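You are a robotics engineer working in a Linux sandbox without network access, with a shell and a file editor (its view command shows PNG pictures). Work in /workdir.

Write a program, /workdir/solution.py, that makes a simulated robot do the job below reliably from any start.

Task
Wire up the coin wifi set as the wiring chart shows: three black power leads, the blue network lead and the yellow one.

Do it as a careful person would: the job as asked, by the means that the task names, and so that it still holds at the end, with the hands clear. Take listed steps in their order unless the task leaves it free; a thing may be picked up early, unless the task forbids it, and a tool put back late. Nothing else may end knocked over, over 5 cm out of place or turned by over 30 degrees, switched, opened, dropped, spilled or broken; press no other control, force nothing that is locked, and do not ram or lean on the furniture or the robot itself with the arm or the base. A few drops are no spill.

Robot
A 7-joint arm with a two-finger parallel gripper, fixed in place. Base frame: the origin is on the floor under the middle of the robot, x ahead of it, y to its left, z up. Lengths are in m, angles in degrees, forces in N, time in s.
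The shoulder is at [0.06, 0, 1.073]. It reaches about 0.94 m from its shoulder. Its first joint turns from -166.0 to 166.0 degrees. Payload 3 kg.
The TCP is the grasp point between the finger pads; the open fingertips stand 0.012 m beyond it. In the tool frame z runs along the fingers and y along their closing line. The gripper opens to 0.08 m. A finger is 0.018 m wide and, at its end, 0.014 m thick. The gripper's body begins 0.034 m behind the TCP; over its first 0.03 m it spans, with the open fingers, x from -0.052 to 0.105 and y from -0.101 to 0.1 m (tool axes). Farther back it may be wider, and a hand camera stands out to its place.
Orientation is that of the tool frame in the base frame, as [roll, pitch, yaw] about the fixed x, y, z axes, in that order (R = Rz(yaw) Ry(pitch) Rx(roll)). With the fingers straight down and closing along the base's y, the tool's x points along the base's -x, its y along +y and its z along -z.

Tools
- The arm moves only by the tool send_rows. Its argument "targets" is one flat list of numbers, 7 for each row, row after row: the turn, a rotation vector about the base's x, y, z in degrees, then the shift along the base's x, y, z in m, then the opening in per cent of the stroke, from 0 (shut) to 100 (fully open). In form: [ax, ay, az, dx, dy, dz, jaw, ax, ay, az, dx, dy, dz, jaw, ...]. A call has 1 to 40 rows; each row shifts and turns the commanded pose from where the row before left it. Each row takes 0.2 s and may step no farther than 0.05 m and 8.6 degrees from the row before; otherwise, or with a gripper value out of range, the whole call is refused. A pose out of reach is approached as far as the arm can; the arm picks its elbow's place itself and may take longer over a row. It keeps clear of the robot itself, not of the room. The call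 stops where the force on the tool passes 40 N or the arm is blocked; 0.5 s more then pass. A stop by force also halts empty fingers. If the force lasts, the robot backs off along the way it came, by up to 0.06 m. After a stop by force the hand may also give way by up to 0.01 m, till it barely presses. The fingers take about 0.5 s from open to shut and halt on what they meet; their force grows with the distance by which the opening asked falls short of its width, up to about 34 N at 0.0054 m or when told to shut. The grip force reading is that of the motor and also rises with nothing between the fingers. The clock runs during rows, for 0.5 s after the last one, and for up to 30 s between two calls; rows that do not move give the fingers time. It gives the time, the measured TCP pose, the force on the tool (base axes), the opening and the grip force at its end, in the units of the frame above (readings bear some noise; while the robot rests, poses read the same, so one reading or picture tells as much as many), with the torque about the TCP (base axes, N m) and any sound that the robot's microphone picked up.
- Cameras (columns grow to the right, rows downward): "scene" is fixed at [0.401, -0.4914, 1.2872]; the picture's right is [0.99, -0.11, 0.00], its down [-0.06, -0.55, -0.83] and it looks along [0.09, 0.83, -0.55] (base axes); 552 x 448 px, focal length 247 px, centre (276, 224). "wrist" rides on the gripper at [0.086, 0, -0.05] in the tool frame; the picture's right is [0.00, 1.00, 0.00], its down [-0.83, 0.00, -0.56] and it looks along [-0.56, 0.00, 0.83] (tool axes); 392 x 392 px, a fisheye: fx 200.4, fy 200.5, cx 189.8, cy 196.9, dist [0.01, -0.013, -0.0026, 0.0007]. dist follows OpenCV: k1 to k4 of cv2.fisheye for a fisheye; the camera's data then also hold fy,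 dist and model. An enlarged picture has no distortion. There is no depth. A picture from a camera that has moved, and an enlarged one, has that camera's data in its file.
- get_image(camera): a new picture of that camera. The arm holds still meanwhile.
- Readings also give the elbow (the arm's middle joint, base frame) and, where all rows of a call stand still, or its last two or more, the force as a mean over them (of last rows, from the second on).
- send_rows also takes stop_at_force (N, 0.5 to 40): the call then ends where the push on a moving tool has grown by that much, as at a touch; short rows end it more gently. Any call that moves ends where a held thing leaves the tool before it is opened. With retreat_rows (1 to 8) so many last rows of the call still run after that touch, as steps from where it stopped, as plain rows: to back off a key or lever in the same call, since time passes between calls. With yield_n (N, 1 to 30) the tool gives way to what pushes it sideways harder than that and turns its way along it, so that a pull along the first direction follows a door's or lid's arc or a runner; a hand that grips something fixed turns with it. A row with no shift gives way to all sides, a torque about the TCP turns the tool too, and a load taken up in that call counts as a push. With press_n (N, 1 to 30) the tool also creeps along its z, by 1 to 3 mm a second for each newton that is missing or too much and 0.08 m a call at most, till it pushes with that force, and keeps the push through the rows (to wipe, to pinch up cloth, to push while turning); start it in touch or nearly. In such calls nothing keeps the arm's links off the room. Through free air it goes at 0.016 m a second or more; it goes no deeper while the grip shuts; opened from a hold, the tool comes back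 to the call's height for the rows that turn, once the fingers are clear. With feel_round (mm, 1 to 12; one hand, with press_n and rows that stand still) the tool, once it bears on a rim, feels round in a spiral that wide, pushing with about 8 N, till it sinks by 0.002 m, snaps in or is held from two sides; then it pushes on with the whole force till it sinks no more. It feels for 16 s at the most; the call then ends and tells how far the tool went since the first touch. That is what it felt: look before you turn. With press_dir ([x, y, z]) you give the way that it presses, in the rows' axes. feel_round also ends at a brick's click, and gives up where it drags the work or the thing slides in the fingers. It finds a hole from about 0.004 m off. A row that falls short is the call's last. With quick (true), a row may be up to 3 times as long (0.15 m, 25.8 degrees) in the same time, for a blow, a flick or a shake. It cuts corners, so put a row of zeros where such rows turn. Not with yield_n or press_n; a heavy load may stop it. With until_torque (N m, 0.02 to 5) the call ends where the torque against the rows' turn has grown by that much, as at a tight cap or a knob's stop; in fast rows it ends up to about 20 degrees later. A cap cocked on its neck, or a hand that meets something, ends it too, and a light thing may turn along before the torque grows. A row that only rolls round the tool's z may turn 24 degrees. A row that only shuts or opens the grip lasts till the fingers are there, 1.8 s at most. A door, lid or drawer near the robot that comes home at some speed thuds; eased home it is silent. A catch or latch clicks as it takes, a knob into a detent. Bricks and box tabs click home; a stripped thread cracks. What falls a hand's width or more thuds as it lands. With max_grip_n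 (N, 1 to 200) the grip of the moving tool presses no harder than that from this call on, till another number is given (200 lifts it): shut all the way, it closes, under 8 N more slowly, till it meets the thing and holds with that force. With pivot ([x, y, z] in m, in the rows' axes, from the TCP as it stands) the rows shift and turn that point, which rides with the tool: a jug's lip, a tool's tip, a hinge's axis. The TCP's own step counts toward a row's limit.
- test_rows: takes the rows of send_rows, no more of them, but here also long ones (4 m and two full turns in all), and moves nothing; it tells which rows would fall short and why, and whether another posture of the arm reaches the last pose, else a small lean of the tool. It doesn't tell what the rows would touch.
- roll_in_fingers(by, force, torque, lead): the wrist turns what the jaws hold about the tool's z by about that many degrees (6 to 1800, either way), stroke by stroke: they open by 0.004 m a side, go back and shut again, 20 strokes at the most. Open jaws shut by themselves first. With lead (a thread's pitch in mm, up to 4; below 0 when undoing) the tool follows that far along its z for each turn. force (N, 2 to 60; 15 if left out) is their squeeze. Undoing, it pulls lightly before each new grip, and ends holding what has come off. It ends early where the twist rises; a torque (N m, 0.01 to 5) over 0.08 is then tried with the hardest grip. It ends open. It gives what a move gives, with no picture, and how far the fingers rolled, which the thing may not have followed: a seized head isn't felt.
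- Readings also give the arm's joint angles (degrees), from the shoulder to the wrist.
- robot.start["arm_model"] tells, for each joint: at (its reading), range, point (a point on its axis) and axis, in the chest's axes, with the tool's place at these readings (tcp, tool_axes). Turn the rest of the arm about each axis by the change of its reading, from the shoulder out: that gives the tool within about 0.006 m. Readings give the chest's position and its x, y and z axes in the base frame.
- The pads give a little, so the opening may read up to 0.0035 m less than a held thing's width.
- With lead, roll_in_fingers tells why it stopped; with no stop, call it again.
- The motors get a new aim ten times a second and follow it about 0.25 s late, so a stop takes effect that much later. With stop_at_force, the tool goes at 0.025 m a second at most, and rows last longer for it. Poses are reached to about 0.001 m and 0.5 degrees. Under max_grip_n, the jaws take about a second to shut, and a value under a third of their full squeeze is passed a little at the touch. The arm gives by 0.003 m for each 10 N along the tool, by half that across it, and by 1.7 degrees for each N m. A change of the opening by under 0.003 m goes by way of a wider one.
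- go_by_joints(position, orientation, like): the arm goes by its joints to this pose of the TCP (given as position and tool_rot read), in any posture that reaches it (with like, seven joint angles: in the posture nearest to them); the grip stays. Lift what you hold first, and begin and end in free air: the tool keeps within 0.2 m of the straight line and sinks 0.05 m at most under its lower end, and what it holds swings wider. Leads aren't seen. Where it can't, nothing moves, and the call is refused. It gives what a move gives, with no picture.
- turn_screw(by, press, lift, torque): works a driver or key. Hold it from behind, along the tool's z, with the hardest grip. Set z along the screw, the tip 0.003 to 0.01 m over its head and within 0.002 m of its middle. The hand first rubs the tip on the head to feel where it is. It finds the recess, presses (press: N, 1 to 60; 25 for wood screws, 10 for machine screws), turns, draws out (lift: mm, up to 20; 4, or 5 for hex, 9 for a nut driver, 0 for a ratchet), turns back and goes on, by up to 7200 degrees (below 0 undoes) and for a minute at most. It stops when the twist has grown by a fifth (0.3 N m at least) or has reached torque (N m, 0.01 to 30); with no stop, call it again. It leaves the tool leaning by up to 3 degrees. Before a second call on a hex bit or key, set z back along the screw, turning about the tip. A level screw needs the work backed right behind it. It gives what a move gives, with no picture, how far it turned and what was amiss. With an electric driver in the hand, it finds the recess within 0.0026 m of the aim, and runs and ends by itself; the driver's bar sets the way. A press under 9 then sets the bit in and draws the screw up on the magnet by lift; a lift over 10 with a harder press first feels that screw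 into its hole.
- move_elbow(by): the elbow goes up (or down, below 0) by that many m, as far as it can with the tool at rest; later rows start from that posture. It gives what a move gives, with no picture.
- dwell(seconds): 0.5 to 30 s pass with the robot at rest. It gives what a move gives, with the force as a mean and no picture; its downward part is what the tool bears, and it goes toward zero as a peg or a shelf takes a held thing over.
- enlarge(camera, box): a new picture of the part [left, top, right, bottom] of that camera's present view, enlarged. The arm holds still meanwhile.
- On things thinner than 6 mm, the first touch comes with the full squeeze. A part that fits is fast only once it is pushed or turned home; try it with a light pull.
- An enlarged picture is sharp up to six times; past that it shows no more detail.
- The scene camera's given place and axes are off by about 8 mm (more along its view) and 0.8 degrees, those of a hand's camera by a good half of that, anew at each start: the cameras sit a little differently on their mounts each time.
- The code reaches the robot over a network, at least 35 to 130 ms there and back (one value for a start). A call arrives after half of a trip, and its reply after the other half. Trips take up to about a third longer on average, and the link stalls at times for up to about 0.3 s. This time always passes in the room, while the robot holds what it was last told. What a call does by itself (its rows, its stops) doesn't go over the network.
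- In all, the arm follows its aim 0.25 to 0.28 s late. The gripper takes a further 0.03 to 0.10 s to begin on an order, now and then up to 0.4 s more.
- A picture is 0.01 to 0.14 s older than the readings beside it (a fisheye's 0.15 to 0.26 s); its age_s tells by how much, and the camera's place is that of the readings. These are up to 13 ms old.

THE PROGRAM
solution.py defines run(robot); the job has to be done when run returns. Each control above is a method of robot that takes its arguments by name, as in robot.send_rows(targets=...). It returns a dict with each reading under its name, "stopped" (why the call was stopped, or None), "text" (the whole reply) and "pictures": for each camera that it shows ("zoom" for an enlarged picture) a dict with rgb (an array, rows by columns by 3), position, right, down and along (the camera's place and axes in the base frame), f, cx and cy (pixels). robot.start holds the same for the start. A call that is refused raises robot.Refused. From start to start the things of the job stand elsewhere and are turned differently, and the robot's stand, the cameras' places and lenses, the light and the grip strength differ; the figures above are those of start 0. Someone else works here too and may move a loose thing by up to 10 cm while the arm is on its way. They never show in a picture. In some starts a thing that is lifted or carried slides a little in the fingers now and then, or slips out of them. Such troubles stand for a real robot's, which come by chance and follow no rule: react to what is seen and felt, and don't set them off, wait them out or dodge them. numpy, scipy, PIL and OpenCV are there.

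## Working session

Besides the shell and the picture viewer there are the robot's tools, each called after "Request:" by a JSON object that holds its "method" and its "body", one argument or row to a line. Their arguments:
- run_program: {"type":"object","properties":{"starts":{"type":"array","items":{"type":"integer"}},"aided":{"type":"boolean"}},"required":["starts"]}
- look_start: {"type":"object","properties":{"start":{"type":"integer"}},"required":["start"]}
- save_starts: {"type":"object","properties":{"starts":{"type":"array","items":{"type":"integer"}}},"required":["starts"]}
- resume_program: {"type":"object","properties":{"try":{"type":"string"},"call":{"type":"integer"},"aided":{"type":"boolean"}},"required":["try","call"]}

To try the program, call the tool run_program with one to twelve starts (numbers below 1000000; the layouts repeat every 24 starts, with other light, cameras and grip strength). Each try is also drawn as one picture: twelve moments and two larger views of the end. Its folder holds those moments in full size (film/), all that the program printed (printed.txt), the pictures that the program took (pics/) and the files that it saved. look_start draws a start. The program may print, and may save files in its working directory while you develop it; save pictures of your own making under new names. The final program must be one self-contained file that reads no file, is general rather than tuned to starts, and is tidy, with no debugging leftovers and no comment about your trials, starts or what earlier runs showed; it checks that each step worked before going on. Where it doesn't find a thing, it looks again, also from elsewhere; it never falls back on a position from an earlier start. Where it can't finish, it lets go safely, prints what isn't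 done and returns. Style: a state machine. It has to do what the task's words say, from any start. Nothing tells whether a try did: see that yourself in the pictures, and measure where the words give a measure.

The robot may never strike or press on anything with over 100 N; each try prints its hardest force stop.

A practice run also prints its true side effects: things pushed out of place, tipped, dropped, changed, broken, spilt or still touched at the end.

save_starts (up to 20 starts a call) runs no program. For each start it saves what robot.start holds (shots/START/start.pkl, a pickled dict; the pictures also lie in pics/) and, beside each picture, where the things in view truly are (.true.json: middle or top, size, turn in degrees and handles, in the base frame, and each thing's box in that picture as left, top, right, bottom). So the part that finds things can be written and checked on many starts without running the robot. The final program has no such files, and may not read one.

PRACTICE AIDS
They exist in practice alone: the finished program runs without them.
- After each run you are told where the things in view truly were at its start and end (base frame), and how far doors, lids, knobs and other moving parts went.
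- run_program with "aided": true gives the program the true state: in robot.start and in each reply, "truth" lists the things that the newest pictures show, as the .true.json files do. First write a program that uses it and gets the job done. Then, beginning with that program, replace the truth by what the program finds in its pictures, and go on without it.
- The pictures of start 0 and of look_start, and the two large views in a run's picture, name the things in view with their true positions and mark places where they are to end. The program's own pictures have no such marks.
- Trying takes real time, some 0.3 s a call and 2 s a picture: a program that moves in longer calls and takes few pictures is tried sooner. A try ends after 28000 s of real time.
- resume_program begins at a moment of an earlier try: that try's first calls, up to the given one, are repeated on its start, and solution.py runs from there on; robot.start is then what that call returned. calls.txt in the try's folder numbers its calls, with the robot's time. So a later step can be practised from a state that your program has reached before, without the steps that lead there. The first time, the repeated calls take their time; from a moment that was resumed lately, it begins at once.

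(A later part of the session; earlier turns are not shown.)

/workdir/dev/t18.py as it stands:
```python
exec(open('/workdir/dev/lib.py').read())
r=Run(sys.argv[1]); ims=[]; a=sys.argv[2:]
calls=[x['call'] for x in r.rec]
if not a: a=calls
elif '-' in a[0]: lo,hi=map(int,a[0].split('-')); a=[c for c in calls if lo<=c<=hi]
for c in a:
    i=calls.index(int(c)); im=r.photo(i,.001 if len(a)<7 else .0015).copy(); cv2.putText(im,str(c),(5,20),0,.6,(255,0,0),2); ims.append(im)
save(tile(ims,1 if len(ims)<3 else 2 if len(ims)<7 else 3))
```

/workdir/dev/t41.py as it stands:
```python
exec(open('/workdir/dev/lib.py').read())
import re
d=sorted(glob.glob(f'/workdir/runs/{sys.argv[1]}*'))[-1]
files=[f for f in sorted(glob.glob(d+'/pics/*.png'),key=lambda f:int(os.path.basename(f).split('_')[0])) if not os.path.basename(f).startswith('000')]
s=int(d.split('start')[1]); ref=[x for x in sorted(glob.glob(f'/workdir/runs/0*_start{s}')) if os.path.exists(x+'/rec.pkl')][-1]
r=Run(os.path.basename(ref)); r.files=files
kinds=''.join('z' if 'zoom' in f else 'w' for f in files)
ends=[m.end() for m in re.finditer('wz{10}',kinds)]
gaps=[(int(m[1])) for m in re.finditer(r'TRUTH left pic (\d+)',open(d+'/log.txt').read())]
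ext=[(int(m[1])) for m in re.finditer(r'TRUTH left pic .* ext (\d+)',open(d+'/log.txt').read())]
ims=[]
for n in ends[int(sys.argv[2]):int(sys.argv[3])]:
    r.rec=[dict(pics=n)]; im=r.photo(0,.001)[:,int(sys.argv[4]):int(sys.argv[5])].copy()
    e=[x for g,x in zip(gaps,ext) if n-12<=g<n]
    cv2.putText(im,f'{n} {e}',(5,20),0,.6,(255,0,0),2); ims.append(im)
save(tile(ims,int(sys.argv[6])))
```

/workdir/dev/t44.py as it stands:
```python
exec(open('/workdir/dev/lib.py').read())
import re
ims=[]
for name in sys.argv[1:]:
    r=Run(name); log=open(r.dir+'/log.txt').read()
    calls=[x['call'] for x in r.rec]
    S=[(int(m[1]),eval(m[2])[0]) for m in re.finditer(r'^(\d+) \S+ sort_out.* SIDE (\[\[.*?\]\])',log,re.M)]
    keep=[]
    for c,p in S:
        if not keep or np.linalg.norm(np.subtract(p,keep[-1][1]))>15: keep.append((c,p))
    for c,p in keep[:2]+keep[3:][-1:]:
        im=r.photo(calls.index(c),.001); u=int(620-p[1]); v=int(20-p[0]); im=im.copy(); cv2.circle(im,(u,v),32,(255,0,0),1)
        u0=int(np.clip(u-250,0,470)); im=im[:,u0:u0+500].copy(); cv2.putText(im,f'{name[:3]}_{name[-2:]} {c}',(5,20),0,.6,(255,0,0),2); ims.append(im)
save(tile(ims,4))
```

View /workdir/v/l0.png

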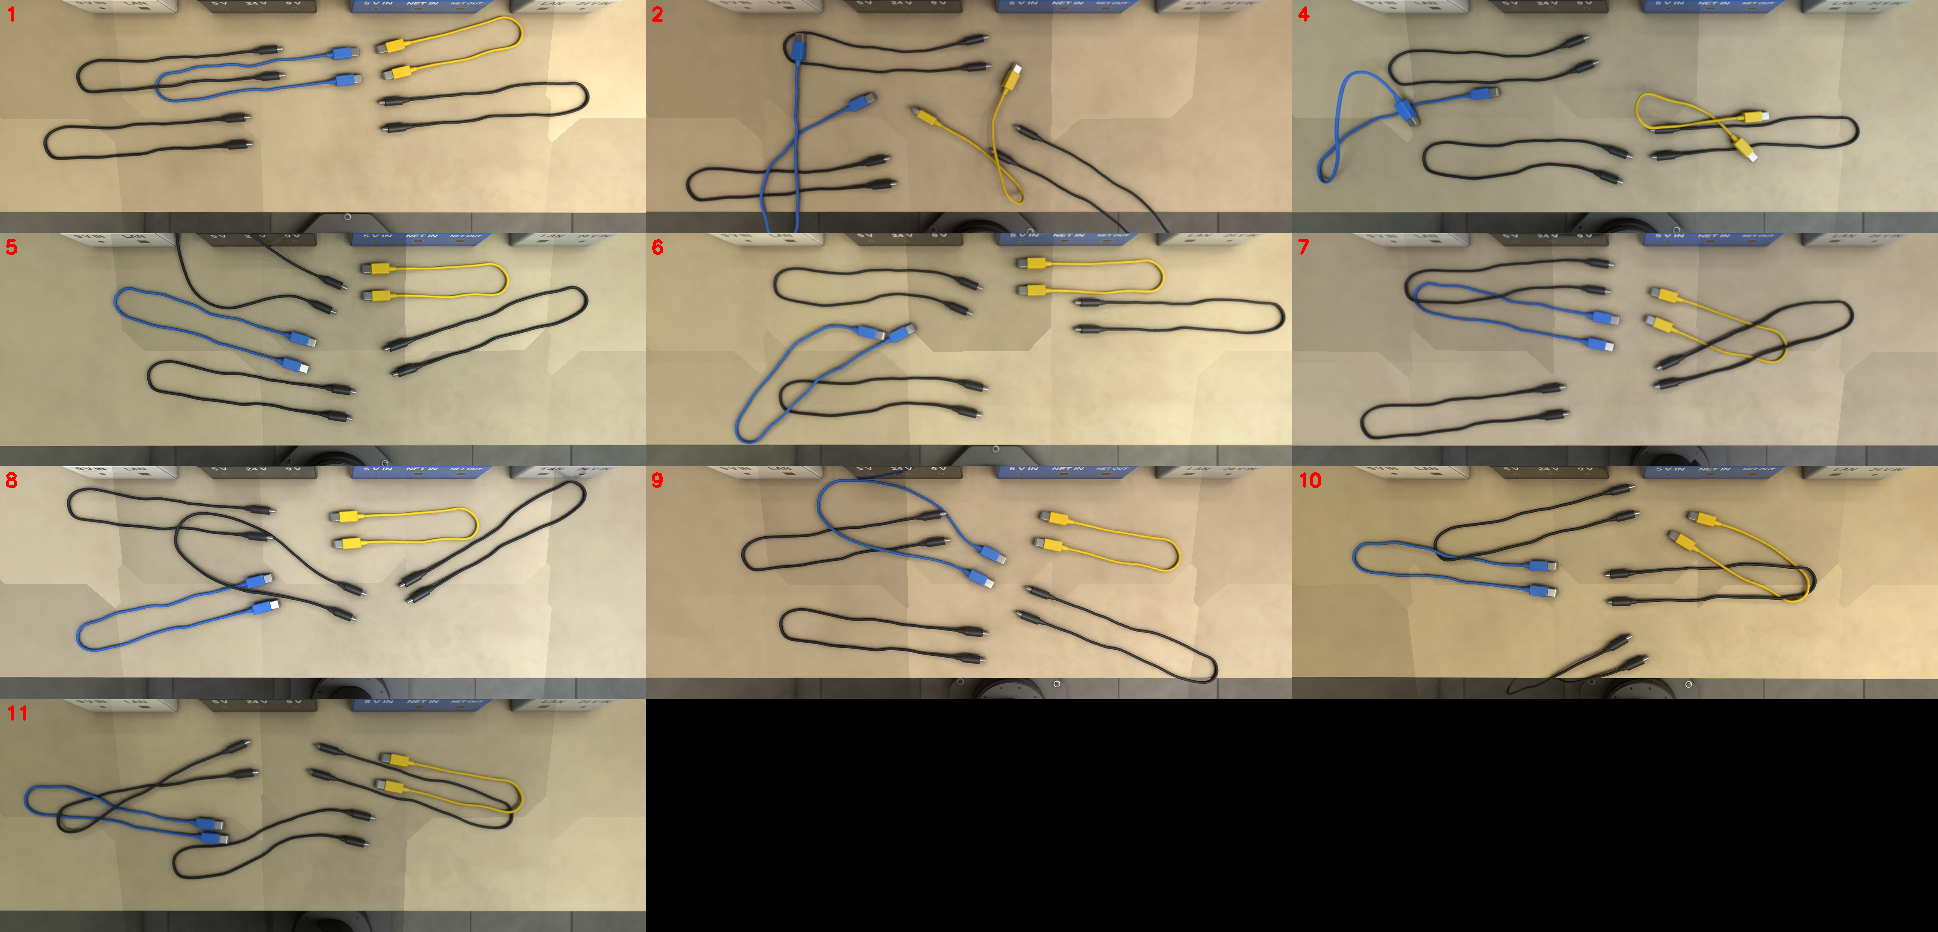

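View /workdir/v/l1.png

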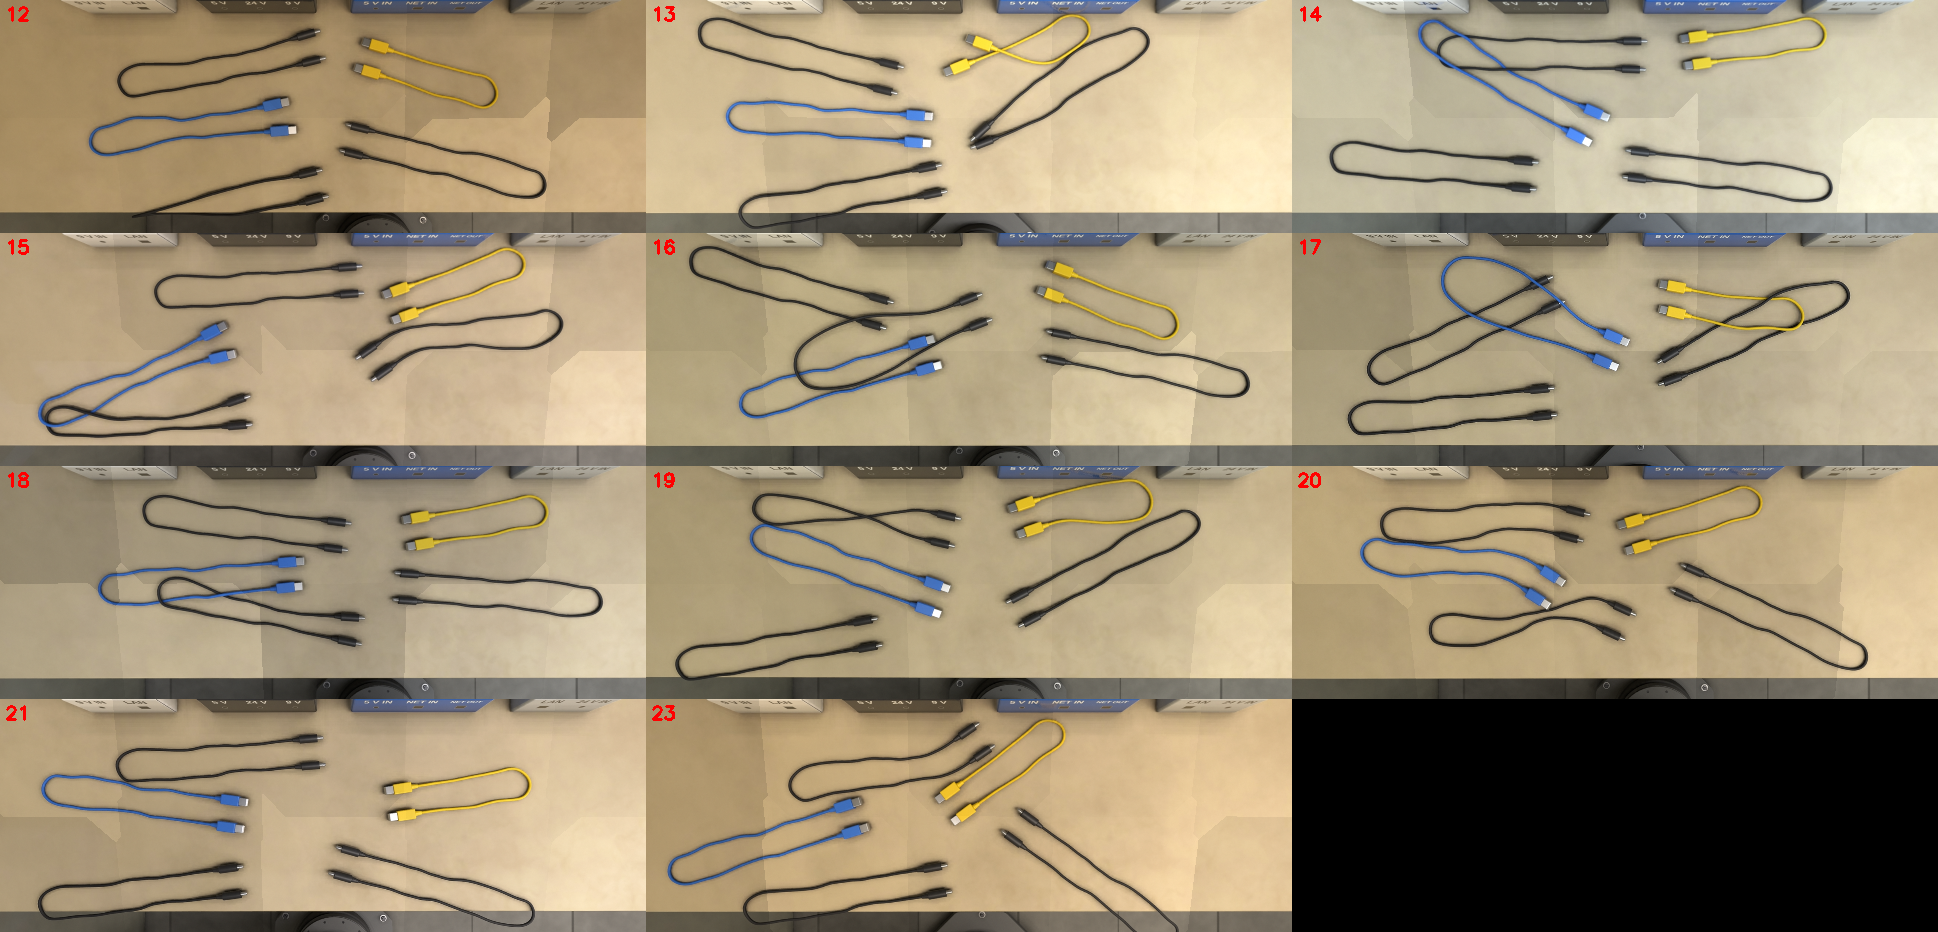

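```bash
cd /workdir; python3 dev/t41.py 030_start32 2 10 250 850 3; cp v/a.png v/b.png; python3 dev/t41.py 030_start30 2 11 250 850 3
```

```text
(no output)
```

View /workdir/v/b.png

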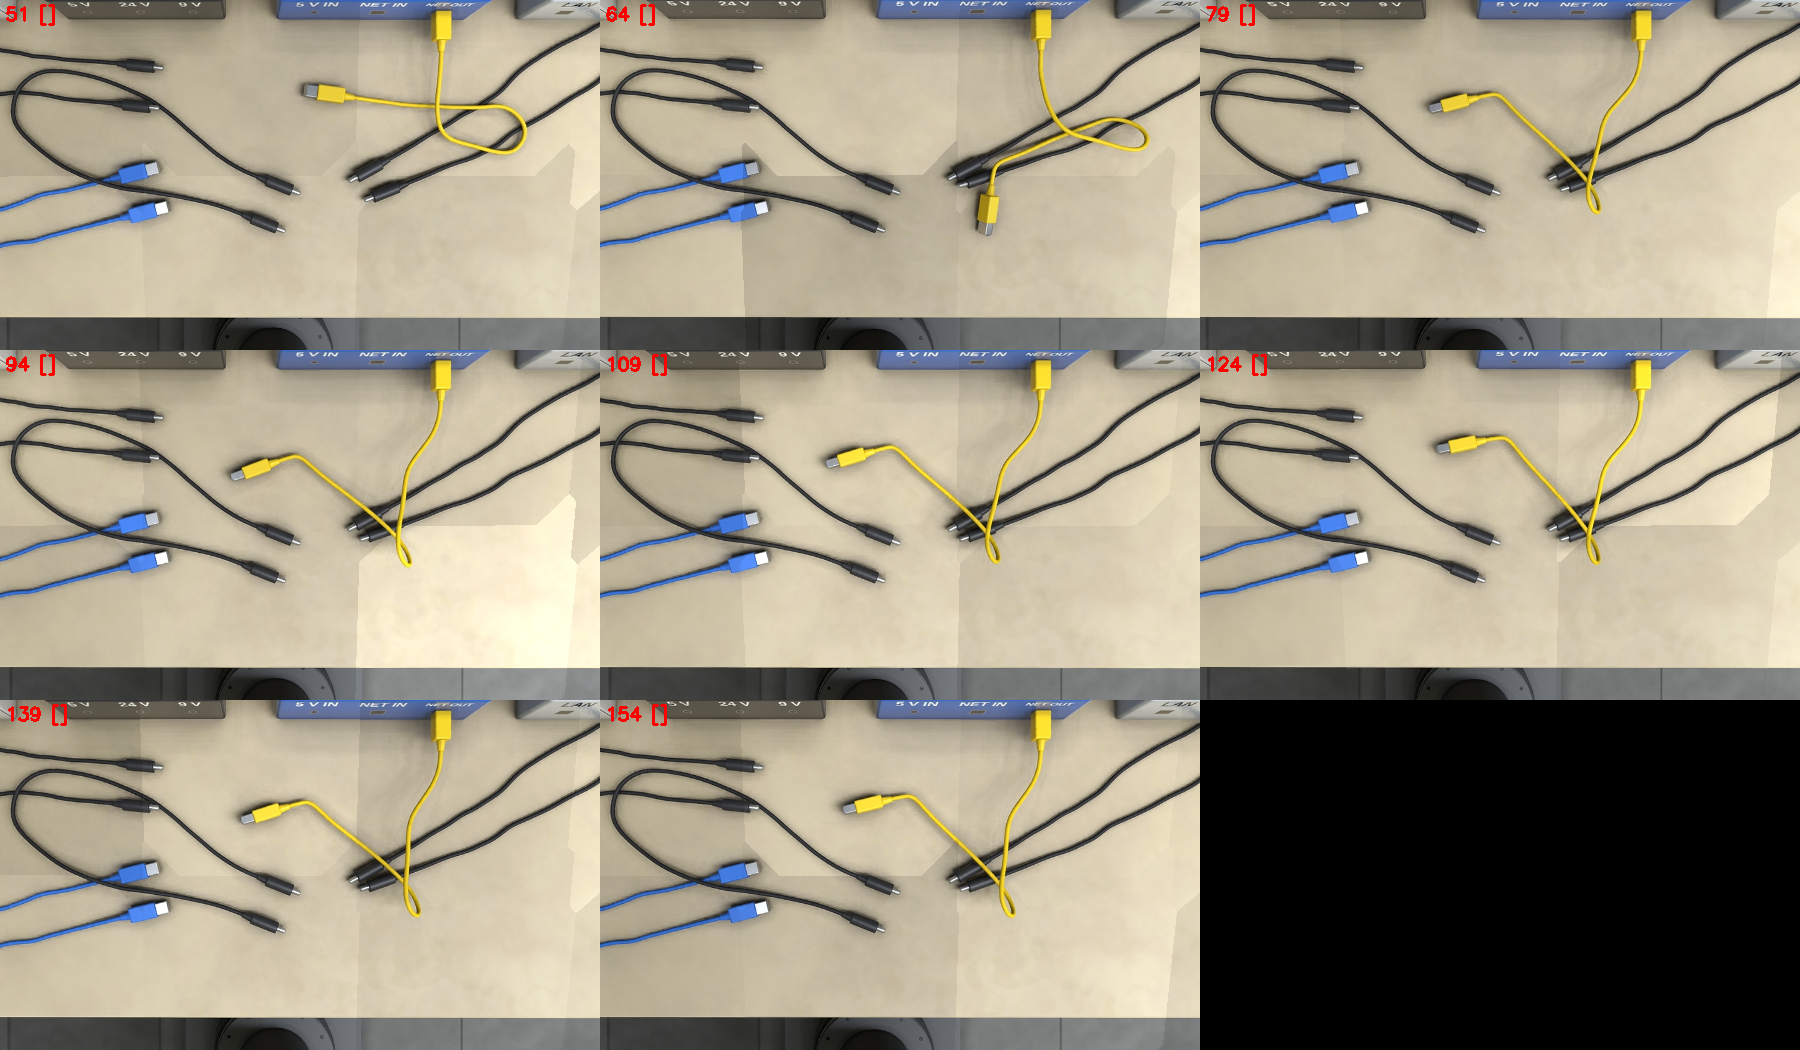

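View /workdir/v/a.png

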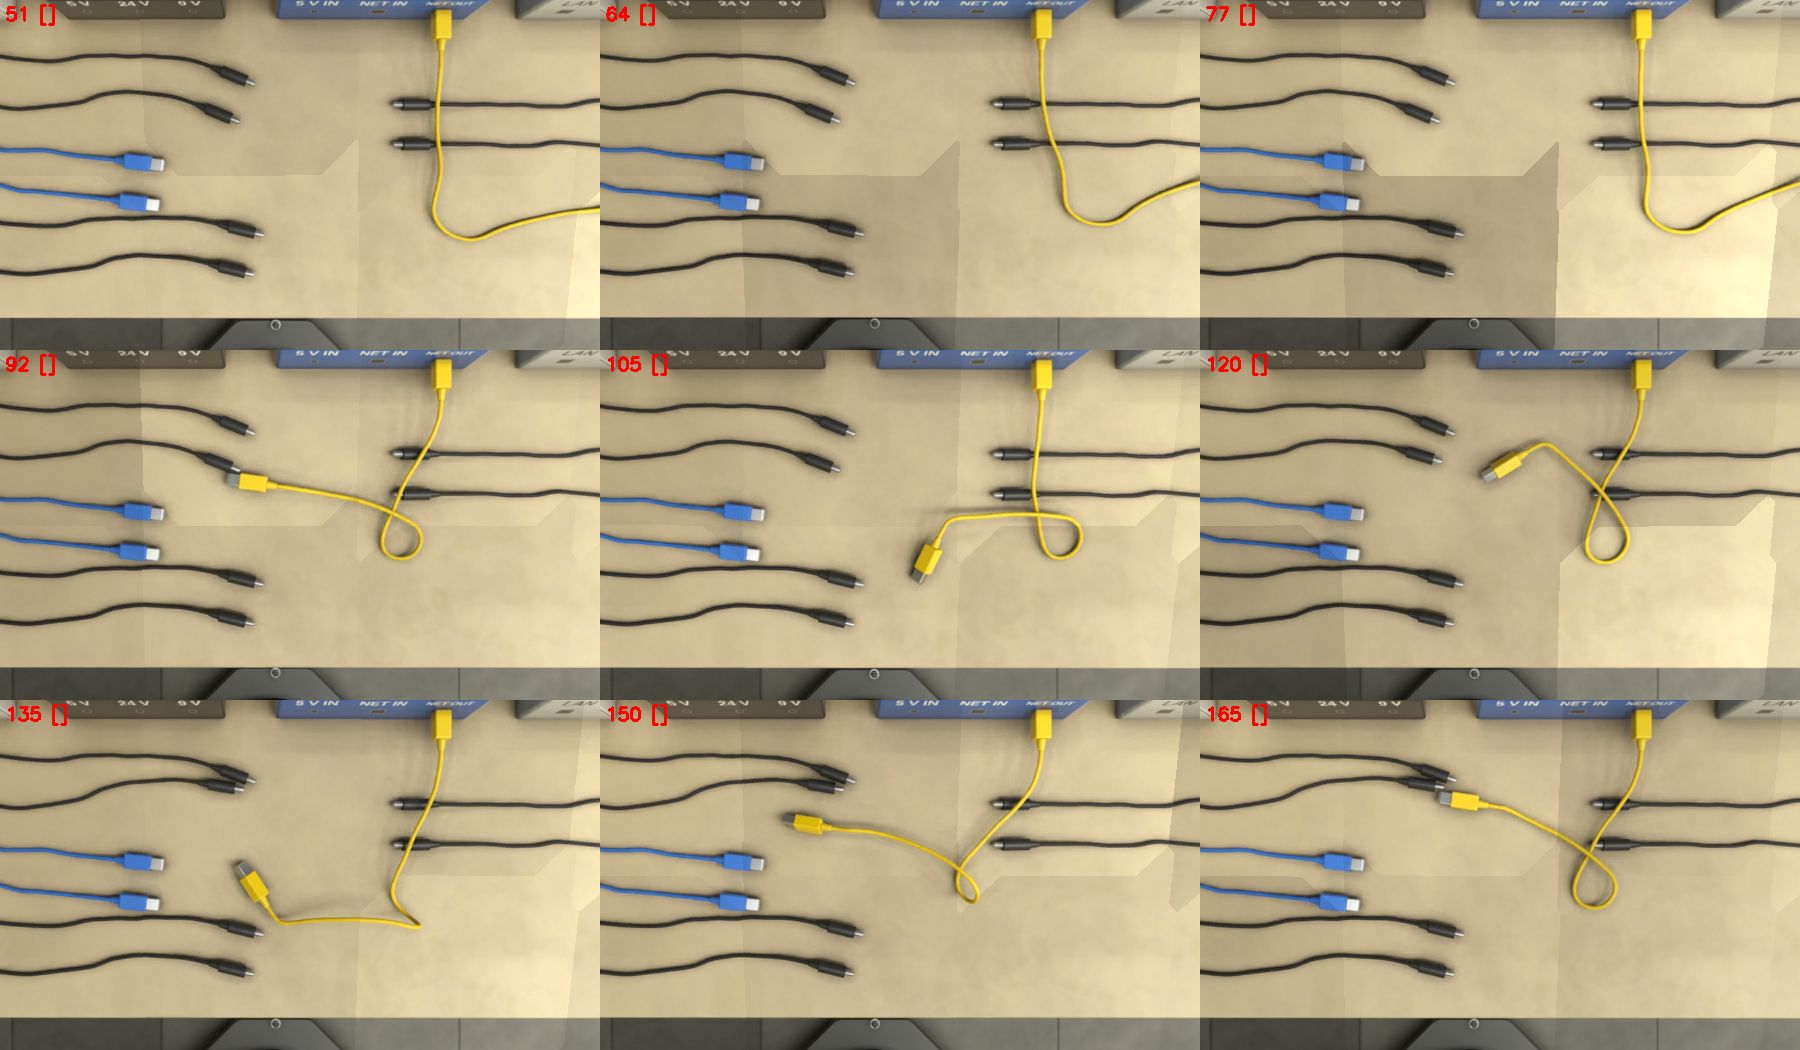

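```bash
cd /workdir; python3 dev/t44.py 022_start35 022_start36 026_start35 026_start37 026_start42 025_start26 025_start28 025_start32 019_start41
```

```text
(no output)
```

View /workdir/v/a.png

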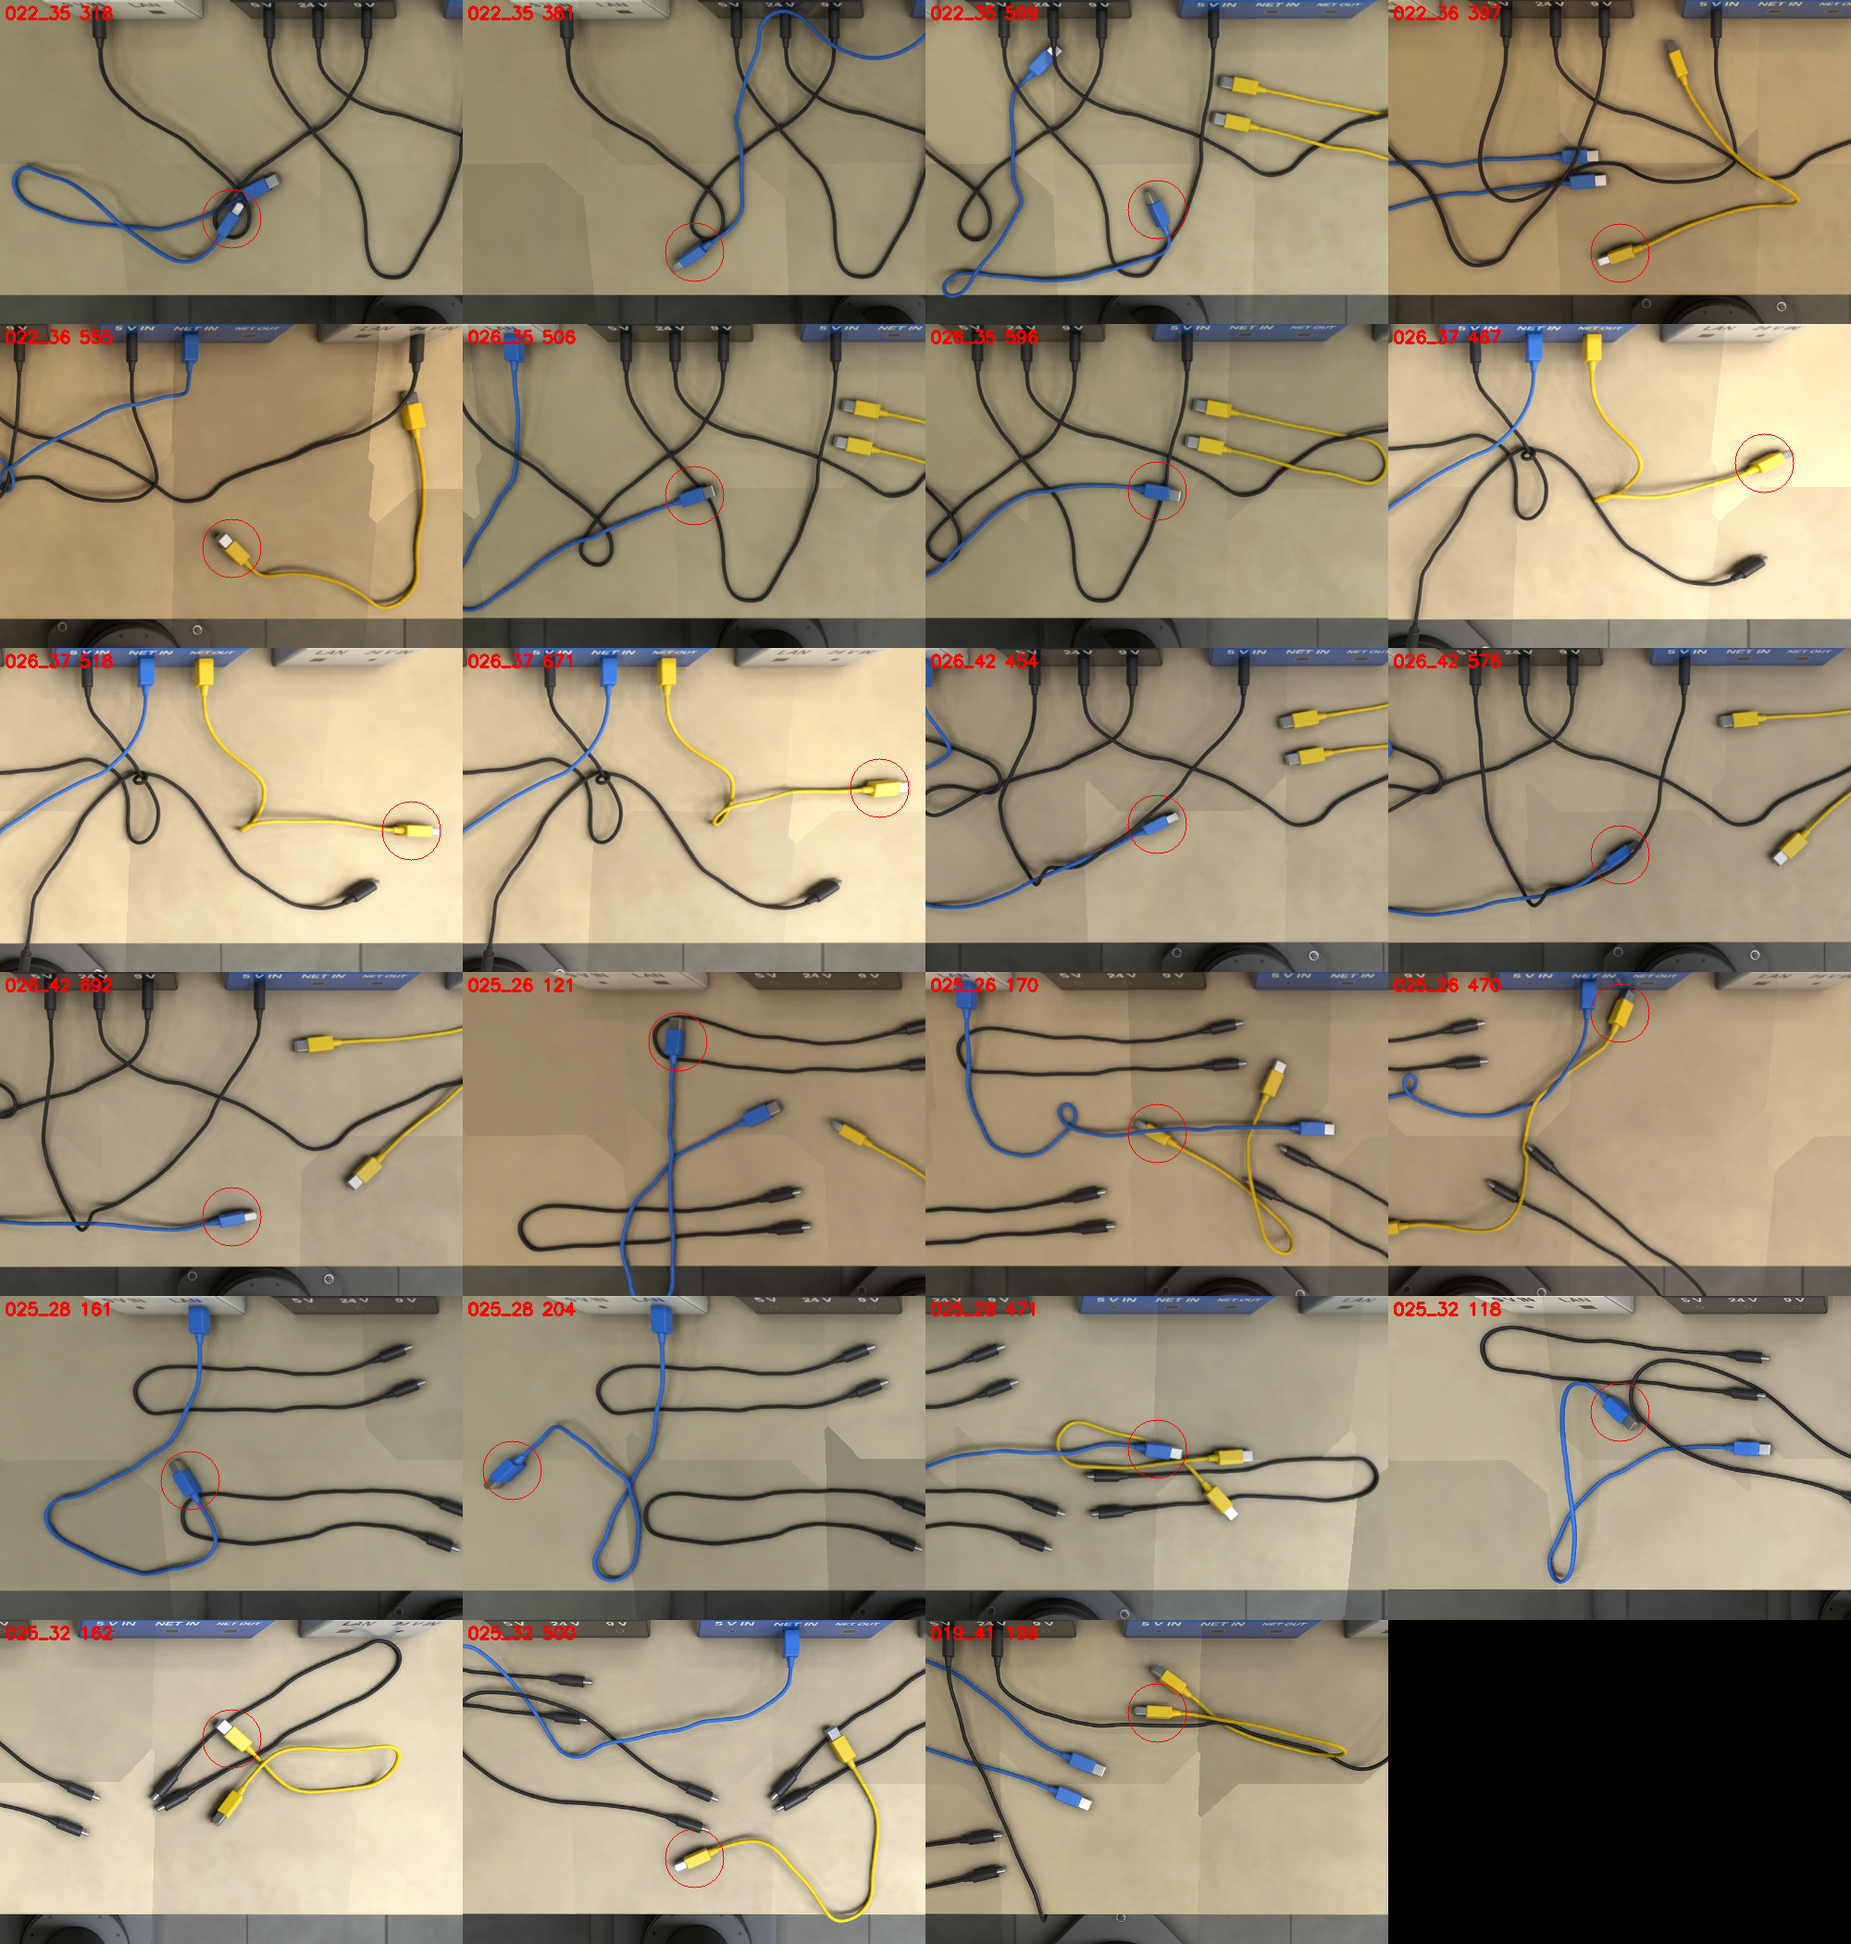

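```bash
cd /workdir; grep -l stretch runs/*/log.txt old/*/* dev/*.py; ls -d runs/027* runs/023* runs/024*; sed -n 10,60p dev/p_x12.py; grep -h -A22 'def stretch' old/*/h_job.py dev/*.py | head -60
```

```text
runs/025_start26/log.txt
runs/025_start28/log.txt
runs/025_start32/log.txt
runs/028_start25/log.txt
runs/028_start28/log.txt
runs/028_start30/log.txt
runs/028_start38/log.txt
runs/028_start47/log.txt
old/src_d/g_plan.py
old/src_e/g_plan.py
old/src_e/h_job.py
old/src_f/c_arm.py
old/src_f/g_plan.py
dev/p_run.py
runs/023_start37
runs/024_start32
runs/027_start25
runs/027_start26
runs/027_start28
runs/027_start30
runs/027_start32
runs/027_start38
runs/027_start40
runs/027_start44
def fetch(job, colour, near):
    arm = job.arm; job.scan(); job.sort_out()
    for plug in sorted((p for p in job.loose if p.colour == colour), key=lambda p: np.linalg.norm(p.p - near))[:1 if near[2] < .05 else 2]:
        g = job.plan_grasp(plug)
        if not g: continue
        job.step = Step(0, None, plug, job.mate(plug), g)
        if job.approach() != job.take: continue
        if job.come_down(job.step.grasp) and job.shut_on_plug():
            log('FETCHED', colour, arm.gap)
            arm.grip(0.022); arm.move(np.r_[arm.p[:2], 0.0205 if job.step.askew else 0.0185], step=0.003); arm.grip(0)
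            arm.move(np.r_[arm.p[:2], 0.035], step=0.006)
            return plug
        job.let_go(0.024)
def edge_lay(job, plug, phi, yaw):
    arm = job.arm; s = arm.frame.local(SHOULDER)
    p = np.array([TABLE_EDGE + (0.035 if phi > 50 else 0.055), s[1] + (0.36 if plug.colour == 'blue' else -0.36), 0.06])
    job.carry_to(p, yaw)
    a = np.array([arm.angles[0], 0, -np.sign(yaw) * phi])
    ok = arm.move(p, a, spin=5); log('ROLLED', ok, arm.angles, arm.reply['joint angles'])
    if abs(arm.angles - a).max() > 4:
        arm.move(p, (a[0], 0, 0)); arm.move(np.r_[p[:2], 0.02], step=.002, stop_at_force=3); job.let_go(0.024); return p * [1, 1, 0]
    arm.move(np.r_[p[:2], 0.035], a, step=0.003, stop_at_force=3)
    arm.move(np.r_[p[:2], 0.015], a, step=0.001, stop_at_force=2)
    c = arm.p + 0.014 * arm.R[:, 2]
    truth_of(job, plug.colour, c, f'down {phi} {yaw}')
    arm.move(arm.p + 0.003 * UP, a); arm.grip(arm.gap + 0.007)
    truth_of(job, plug.colour, c, 'opened')
    arm.move(arm.p - 0.02 * arm.R[:, 2], a, step=0.002)
    arm.move(arm.p + 0.03 * UP, a, step=0.01)
    arm.rest(2.0)
    c = truth_of(job, plug.colour, c, 'left')
    arm.move(np.r_[arm.p[:2], 0.1], (a[0], 0, 0)); arm.grip(STROKE)
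    return c
def mess(job, colour, rng):
    arm = job.arm; a, b = job.pairs(colour)[0]
    if not (a and b): return
    if a.p[0] > b.p[0]: a, b = b, a
    line, heights = course(job.sheet, a, b, job.plugs()), relief(job.sheet, a, job.plugs())
    for k in range(int((PLUG_LENGTH + rng.uniform(0.06, 0.16)) / STRIDE), len(line) - 4):
        g = pinch_at(job.sheet, heights, job.room(), arm, colour, line[k], bearing(line[k - 3] - line[k + 3]))
        if g: break
    if not g: return
    job.step = Step(0, None, a, b, g); job.step.line = line
    if job.pinch() == job.shift:
        arm.move(np.r_[-0.17, arm.p[1], 0.22], step=0.02); arm.move(arm.p, arm.angles + [rng.choice([-70, 70]), 0, 0])
        arm.move(np.r_[-0.17, arm.p[1] + rng.uniform(-.05, .05), 0.03], step=0.01); job.let_go(0.016)
    log('MESSED', colour, k * 3 - 48)
def resume(job):
    arm = job.arm; state = job.find_devices
    while state != job.choose: state = state()
    rng = np.random.default_rng(int(abs(arm.reply['contact_force'][0]) * 1e4 + arm.reply['clock'] * 100)); phi = int(rng.choice([45, 65]))
    def stretch(self):
        """Pull the lead taut against its plugged end, to take out bends that keep the plug from lying flat."""
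        arm, step, length = self.arm, self.step, CABLE_LENGTH[self.step.plug.colour]
        if self.holding() and step.mate in self.plugged.values():
            step.fold = step.mate.rear()[:2] - [0.005, 0]
            yaw = self.plan_landing(step, step.plug, step.fold, length).yaw
            near, taut, beyond = (np.r_[step.fold, 0.045] + (length + more) * heading(yaw) for more in (-0.05, -0.005, 0.04))
            if self.carry_to(near, yaw + 180 * step.grasp.backwards, stop_at_force=4) and arm.move(taut, step=0.004, stop_at_force=3):
                arm.move(beyond, step=0.001, stop_at_force=3)
                arm.move(arm.p - 0.02 * heading(yaw), step=0.005)
        return self.lay_down

    def lay_down(self):
        """Put the plug on a free place, from where it can be taken afresh."""
        arm, step, plug, flip = self.arm, self.step, self.step.plug, 180 * self.step.grasp.backwards
        if self.holding():
            plug.p = np.r_[arm.p[:2], PLUG_Z]
            laid = self.plan_landing(step, plug, step.fold, np.linalg.norm(plug.p[:2] - step.fold))
            self.carry_to(laid.p + 0.03 * UP, laid.yaw + flip)
        if self.holding() and step.askew:
            return self.tip_over
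        if self.holding():
            arm.move(np.r_[arm.p[:2], PLUG_Z + 0.001 - self.held[2]], step=0.002, stop_at_force=3)
```

```bash
cd /workdir; for s in 26 28 32; do echo == $s; grep -E -B3 ' stretch >' runs/025_start$s/log.txt | cut -c1-170 | head -24; grep -E ' take > ' runs/025_start$s/log.txt | grep -o 'gap [0-9.]*' | tr '\n' ' '; echo; done; python3 dev/t18.py 025_start28 204-520
```

```text
== 26
       295 send {'stop_at_force': 3} [-266.6  211.6   45. ] F [ 2.1 -0.9 -0.5] 0.0106  
       296 send {'stop_at_force': 3} [-279.7  227.6   45. ] F [ 2.1 -2.5  0.2] 0.0106  
       297 send {'stop_at_force': 3} [-290.2  240.4   44.7] F [ 2.9 -3.9  0.3] 0.0106 stopped in row 20: the force on the tool changed by as much as was asked; the comman
298 390s/434 stretch > lay_down at [-278.3  226.2   44.4] [129.3   0.1   0.2]
--
       338 send {'stop_at_force': 3} [-270.9  207.    46.3] F [ 0.5  0.2 -0.2] 0.0113  
       339 send {'stop_at_force': 3} [-284.   222.6   46.5] F [ 0.2 -0.4  0. ] 0.0113  
       340 send {'stop_at_force': 3} [-295.   235.7   46.1] F [ 1.2 -2.1  0. ] 0.0113 stopped in row 20: the force on the tool changed by as much as was asked; the comman
341 459s/506 stretch > lay_down at [-282.8  220.7   46.7] [131.2  -0.    0.1]
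--
       382 send {'stop_at_force': 3} [-196.   277.4   45.6] F [1.1 0.1 0.6] 0.0109  
       383 send {'stop_at_force': 3} [-204.7  294.2   45.5] F [ 1.7 -2.1 -0.1] 0.0109  
       384 send {'stop_at_force': 3} [-207.4  298.7   45.1] F [ 1.3 -4.4 -0.3] 0.0109  
385 531s/573 stretch > lay_down at [-199.4  281.8   46. ] [114.7  -0.    0. ]
--
       424 send {'stop_at_force': 3} [-274.9  231.7   45.5] F [0.8 0.4 0.2] 0.0112  
       425 send {'stop_at_force': 3} [-286.4  246.8   44.8] F [ 0.8 -1.  -0.3] 0.0112  
       426 send {'stop_at_force': 3} [-290.3  251.1   44.9] F [-0.6 -0.2 -0.3] 0.0112  pop
427 598s/637 stretch > lay_down at [-277.5  235.3   45.6] [128.4   0.1   0.2]
--
       481 send {'max_grip_n': 200} [-256.6  209.3   13. ] F [ 0.6 -0.4  1. ] 0.0201  
       483 send {'max_grip_n': 200} [-256.9  209.1   20.5] F [ 0.1 -0.1 -0.8] 0.011  
484 666s/687 take > stretch gap 0.011 held [  2.    0.  -14.5]
484 666s/687 stretch > lay_down at [-256.9  209.4   35.2] [96.5  0.  -0.1]
gap 0.0142 gap 0.0144 gap 0.0802 gap 0.0142 gap 0.0106 gap 0.0113 gap 0.0108 gap 0.0111 gap 0.011 gap 0.0108 
== 28
180 214s/239 take > stretch gap 0.0111 held [  2.2   0.  -15. ]
       181 send {'stop_at_force': 4} [-284.9  723.3  149.8] F [ 1.  -0.7 -0.5] 0.0111  
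       182 short [-305.8  791.    61.9] [-179.9, 0.4, -12.5] [94.8, 89.5, 65.4, 24.7, -67.0, 80.0, -50.0] clock: 234.7 position: [-0.1933, 0.7634, 0.8025] tool_rot: [-179
182 235s/262 stretch > lay_down at [-305.8  791.    61.9] [122.5   0.4  -0.1]
--
       225 send {'stop_at_force': 3} [-446.4  756.2   44.3] F [-0.1 -0.1  0.2] 0.0109  
       226 send {'stop_at_force': 3} [-460.6  770.3   45.5] F [ 1.4 -0.8 -0.1] 0.0109  
       227 send {'stop_at_force': 3} [-463.4  774.1   44.1] F [ 2.8 -2.7  0.1] 0.0109 stopped in row 8: the force on the tool changed by as much as was asked; the command
228 319s/352 stretch > lay_down at [-449.1  760.9   45.8] [137.8  -0.1  -0. ]
--
268 375s/399 take > stretch gap 0.0109 held [  1.8   0.  -15.3]
       269 send {'stop_at_force': 4} [-323.5  785.7   44.1] F [ 0.3 -1.3 -0.3] 0.0109  
       270 send {'stop_at_force': 3} [-329.   792.1   46. ] F [-0.5  0.2 -0.3] 0.0109 stopped in row 4: the force on the tool changed by as much as was asked; the command
270 391s/420 stretch > lay_down at [-329.   792.1   46. ] [125.5   0.3  -0.2]
--
       312 send {'stop_at_force': 3} [-433.4  745.9   44.3] F [-0.3 -0.3 -0.9] 0.0111  
       313 send {'stop_at_force': 3} [-450.1  759.2   44.6] F [ 0.2  0.4 -0.3] 0.0111  
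       314 send {'stop_at_force': 3} [-463.5  770.5   45. ] F [ 2.1 -1.4 -0.2] 0.0111 stopped in row 20: the force on the tool changed by as much as was asked; the comman
315 475s/501 stretch > lay_down at [-449.   758.5   44.8] [137.6  -0.    0.2]
--
       358 short [-309.7  791.3   46.2] [180.0, 0.0, -11.6] [106.6, 79.9, 6.6, 30.2, -6.9, 70.0, -58.3] clock: 546.6 position: [-0.1963, 0.7609, 0.7868] tool_rot: [180.0,
       359 send {'stop_at_force': 3} [-308.6  804.8   12.6] F [ -7.4 -18.9 -22.3] 0.0113 stopped in row 6: the force on the tool passed its limit at 179 N (the readings a
       360 send {} [-298.1  818.3   36. ] F [ -4.2 -10.5  -9.4] 0.0113 stopped in row 1: the force on the tool passed its limit at 158 N (the readings are from a 
360 549s/570 stretch > lay_down at [-298.1  818.3   36. ] [112.7   6.4  -8.9]
gap 0.0141 gap 0.0111 gap 0.0114 gap 0.0109 gap 0.0111 gap 0.0113 gap 0.0803 
== 32
       221 send {'max_grip_n': 200} [-177.7  -68.1   21.5] F [-0.3 -0.3 -0.4] 0.0108  
      SHED [-177.2  -67.8  121.4] [140.9  40.   -0. ]
224 269s/301 take > stretch gap 0.0107 held [  2.1   0.  -15.5]
224 269s/301 stretch > lay_down at [-177.2  -67.8  121.4] [140.9  40.   -0. ]
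--
       260 send {'max_grip_n': 200} [-241.1  -63.4   14.1] F [-0.6  0.3  0. ] 0.017  
      SHED [-242.8  -62.8  119.5] [149.   54.9   0.2]
263 323s/345 take > stretch gap 0.017 held [ 1.8  0.  -8.1]
263 323s/345 stretch > lay_down at [-242.8  -62.8  119.5] [149.   54.9   0.2]
--
       403 send {'max_grip_n': 200} [-233.2  -22.3   13.6] F [-0.4  0.6  0. ] 0.0207  
       405 send {'max_grip_n': 200} [-233.3  -21.3   20.6] F [-1.2  0.1  4. ] 0.0111 stopped in row 1: the force on the tool passed its limit at 40 N (the readings are fr
406 457s/474 take > stretch gap 0.0111 held [  2.6   0.  -14.6]
406 457s/474 stretch > lay_down at [-233.2  -21.3   34.8] [128.4  -0.    0. ]
--
       440 send {'max_grip_n': 200} [-242.4   16.5   14. ] F [0.2 0.7 0.3] 0.0203  
       442 send {'max_grip_n': 200} [-243.    17.2   18.5] F [-0.3 -0.1 -0.3] 0.0113  
443 510s/518 take > stretch gap 0.0113 held [  1.7   0.  -12.5]
443 510s/518 stretch > lay_down at [-243.    17.5   34.6] [123.2   0.1   0. ]
--
       475 send {'max_grip_n': 200} [-255.    48.4   13.3] F [0.1 0.4 0. ] 0.0203  
       477 send {'max_grip_n': 200} [-254.8   48.4   20.6] F [-0.3  0.5  0.7] 0.0108  
478 560s/558 take > stretch gap 0.0108 held [  1.7   0.  -14.6]
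478 560s/558 stretch > lay_down at [-254.5   48.1   34.4] [119.8  -0.2  -0.1]
gap 0.0141 gap 0.0142 gap 0.0107 gap 0.017 gap 0.0801 gap 0.0111 gap 0.0113 gap 0.0108 
```

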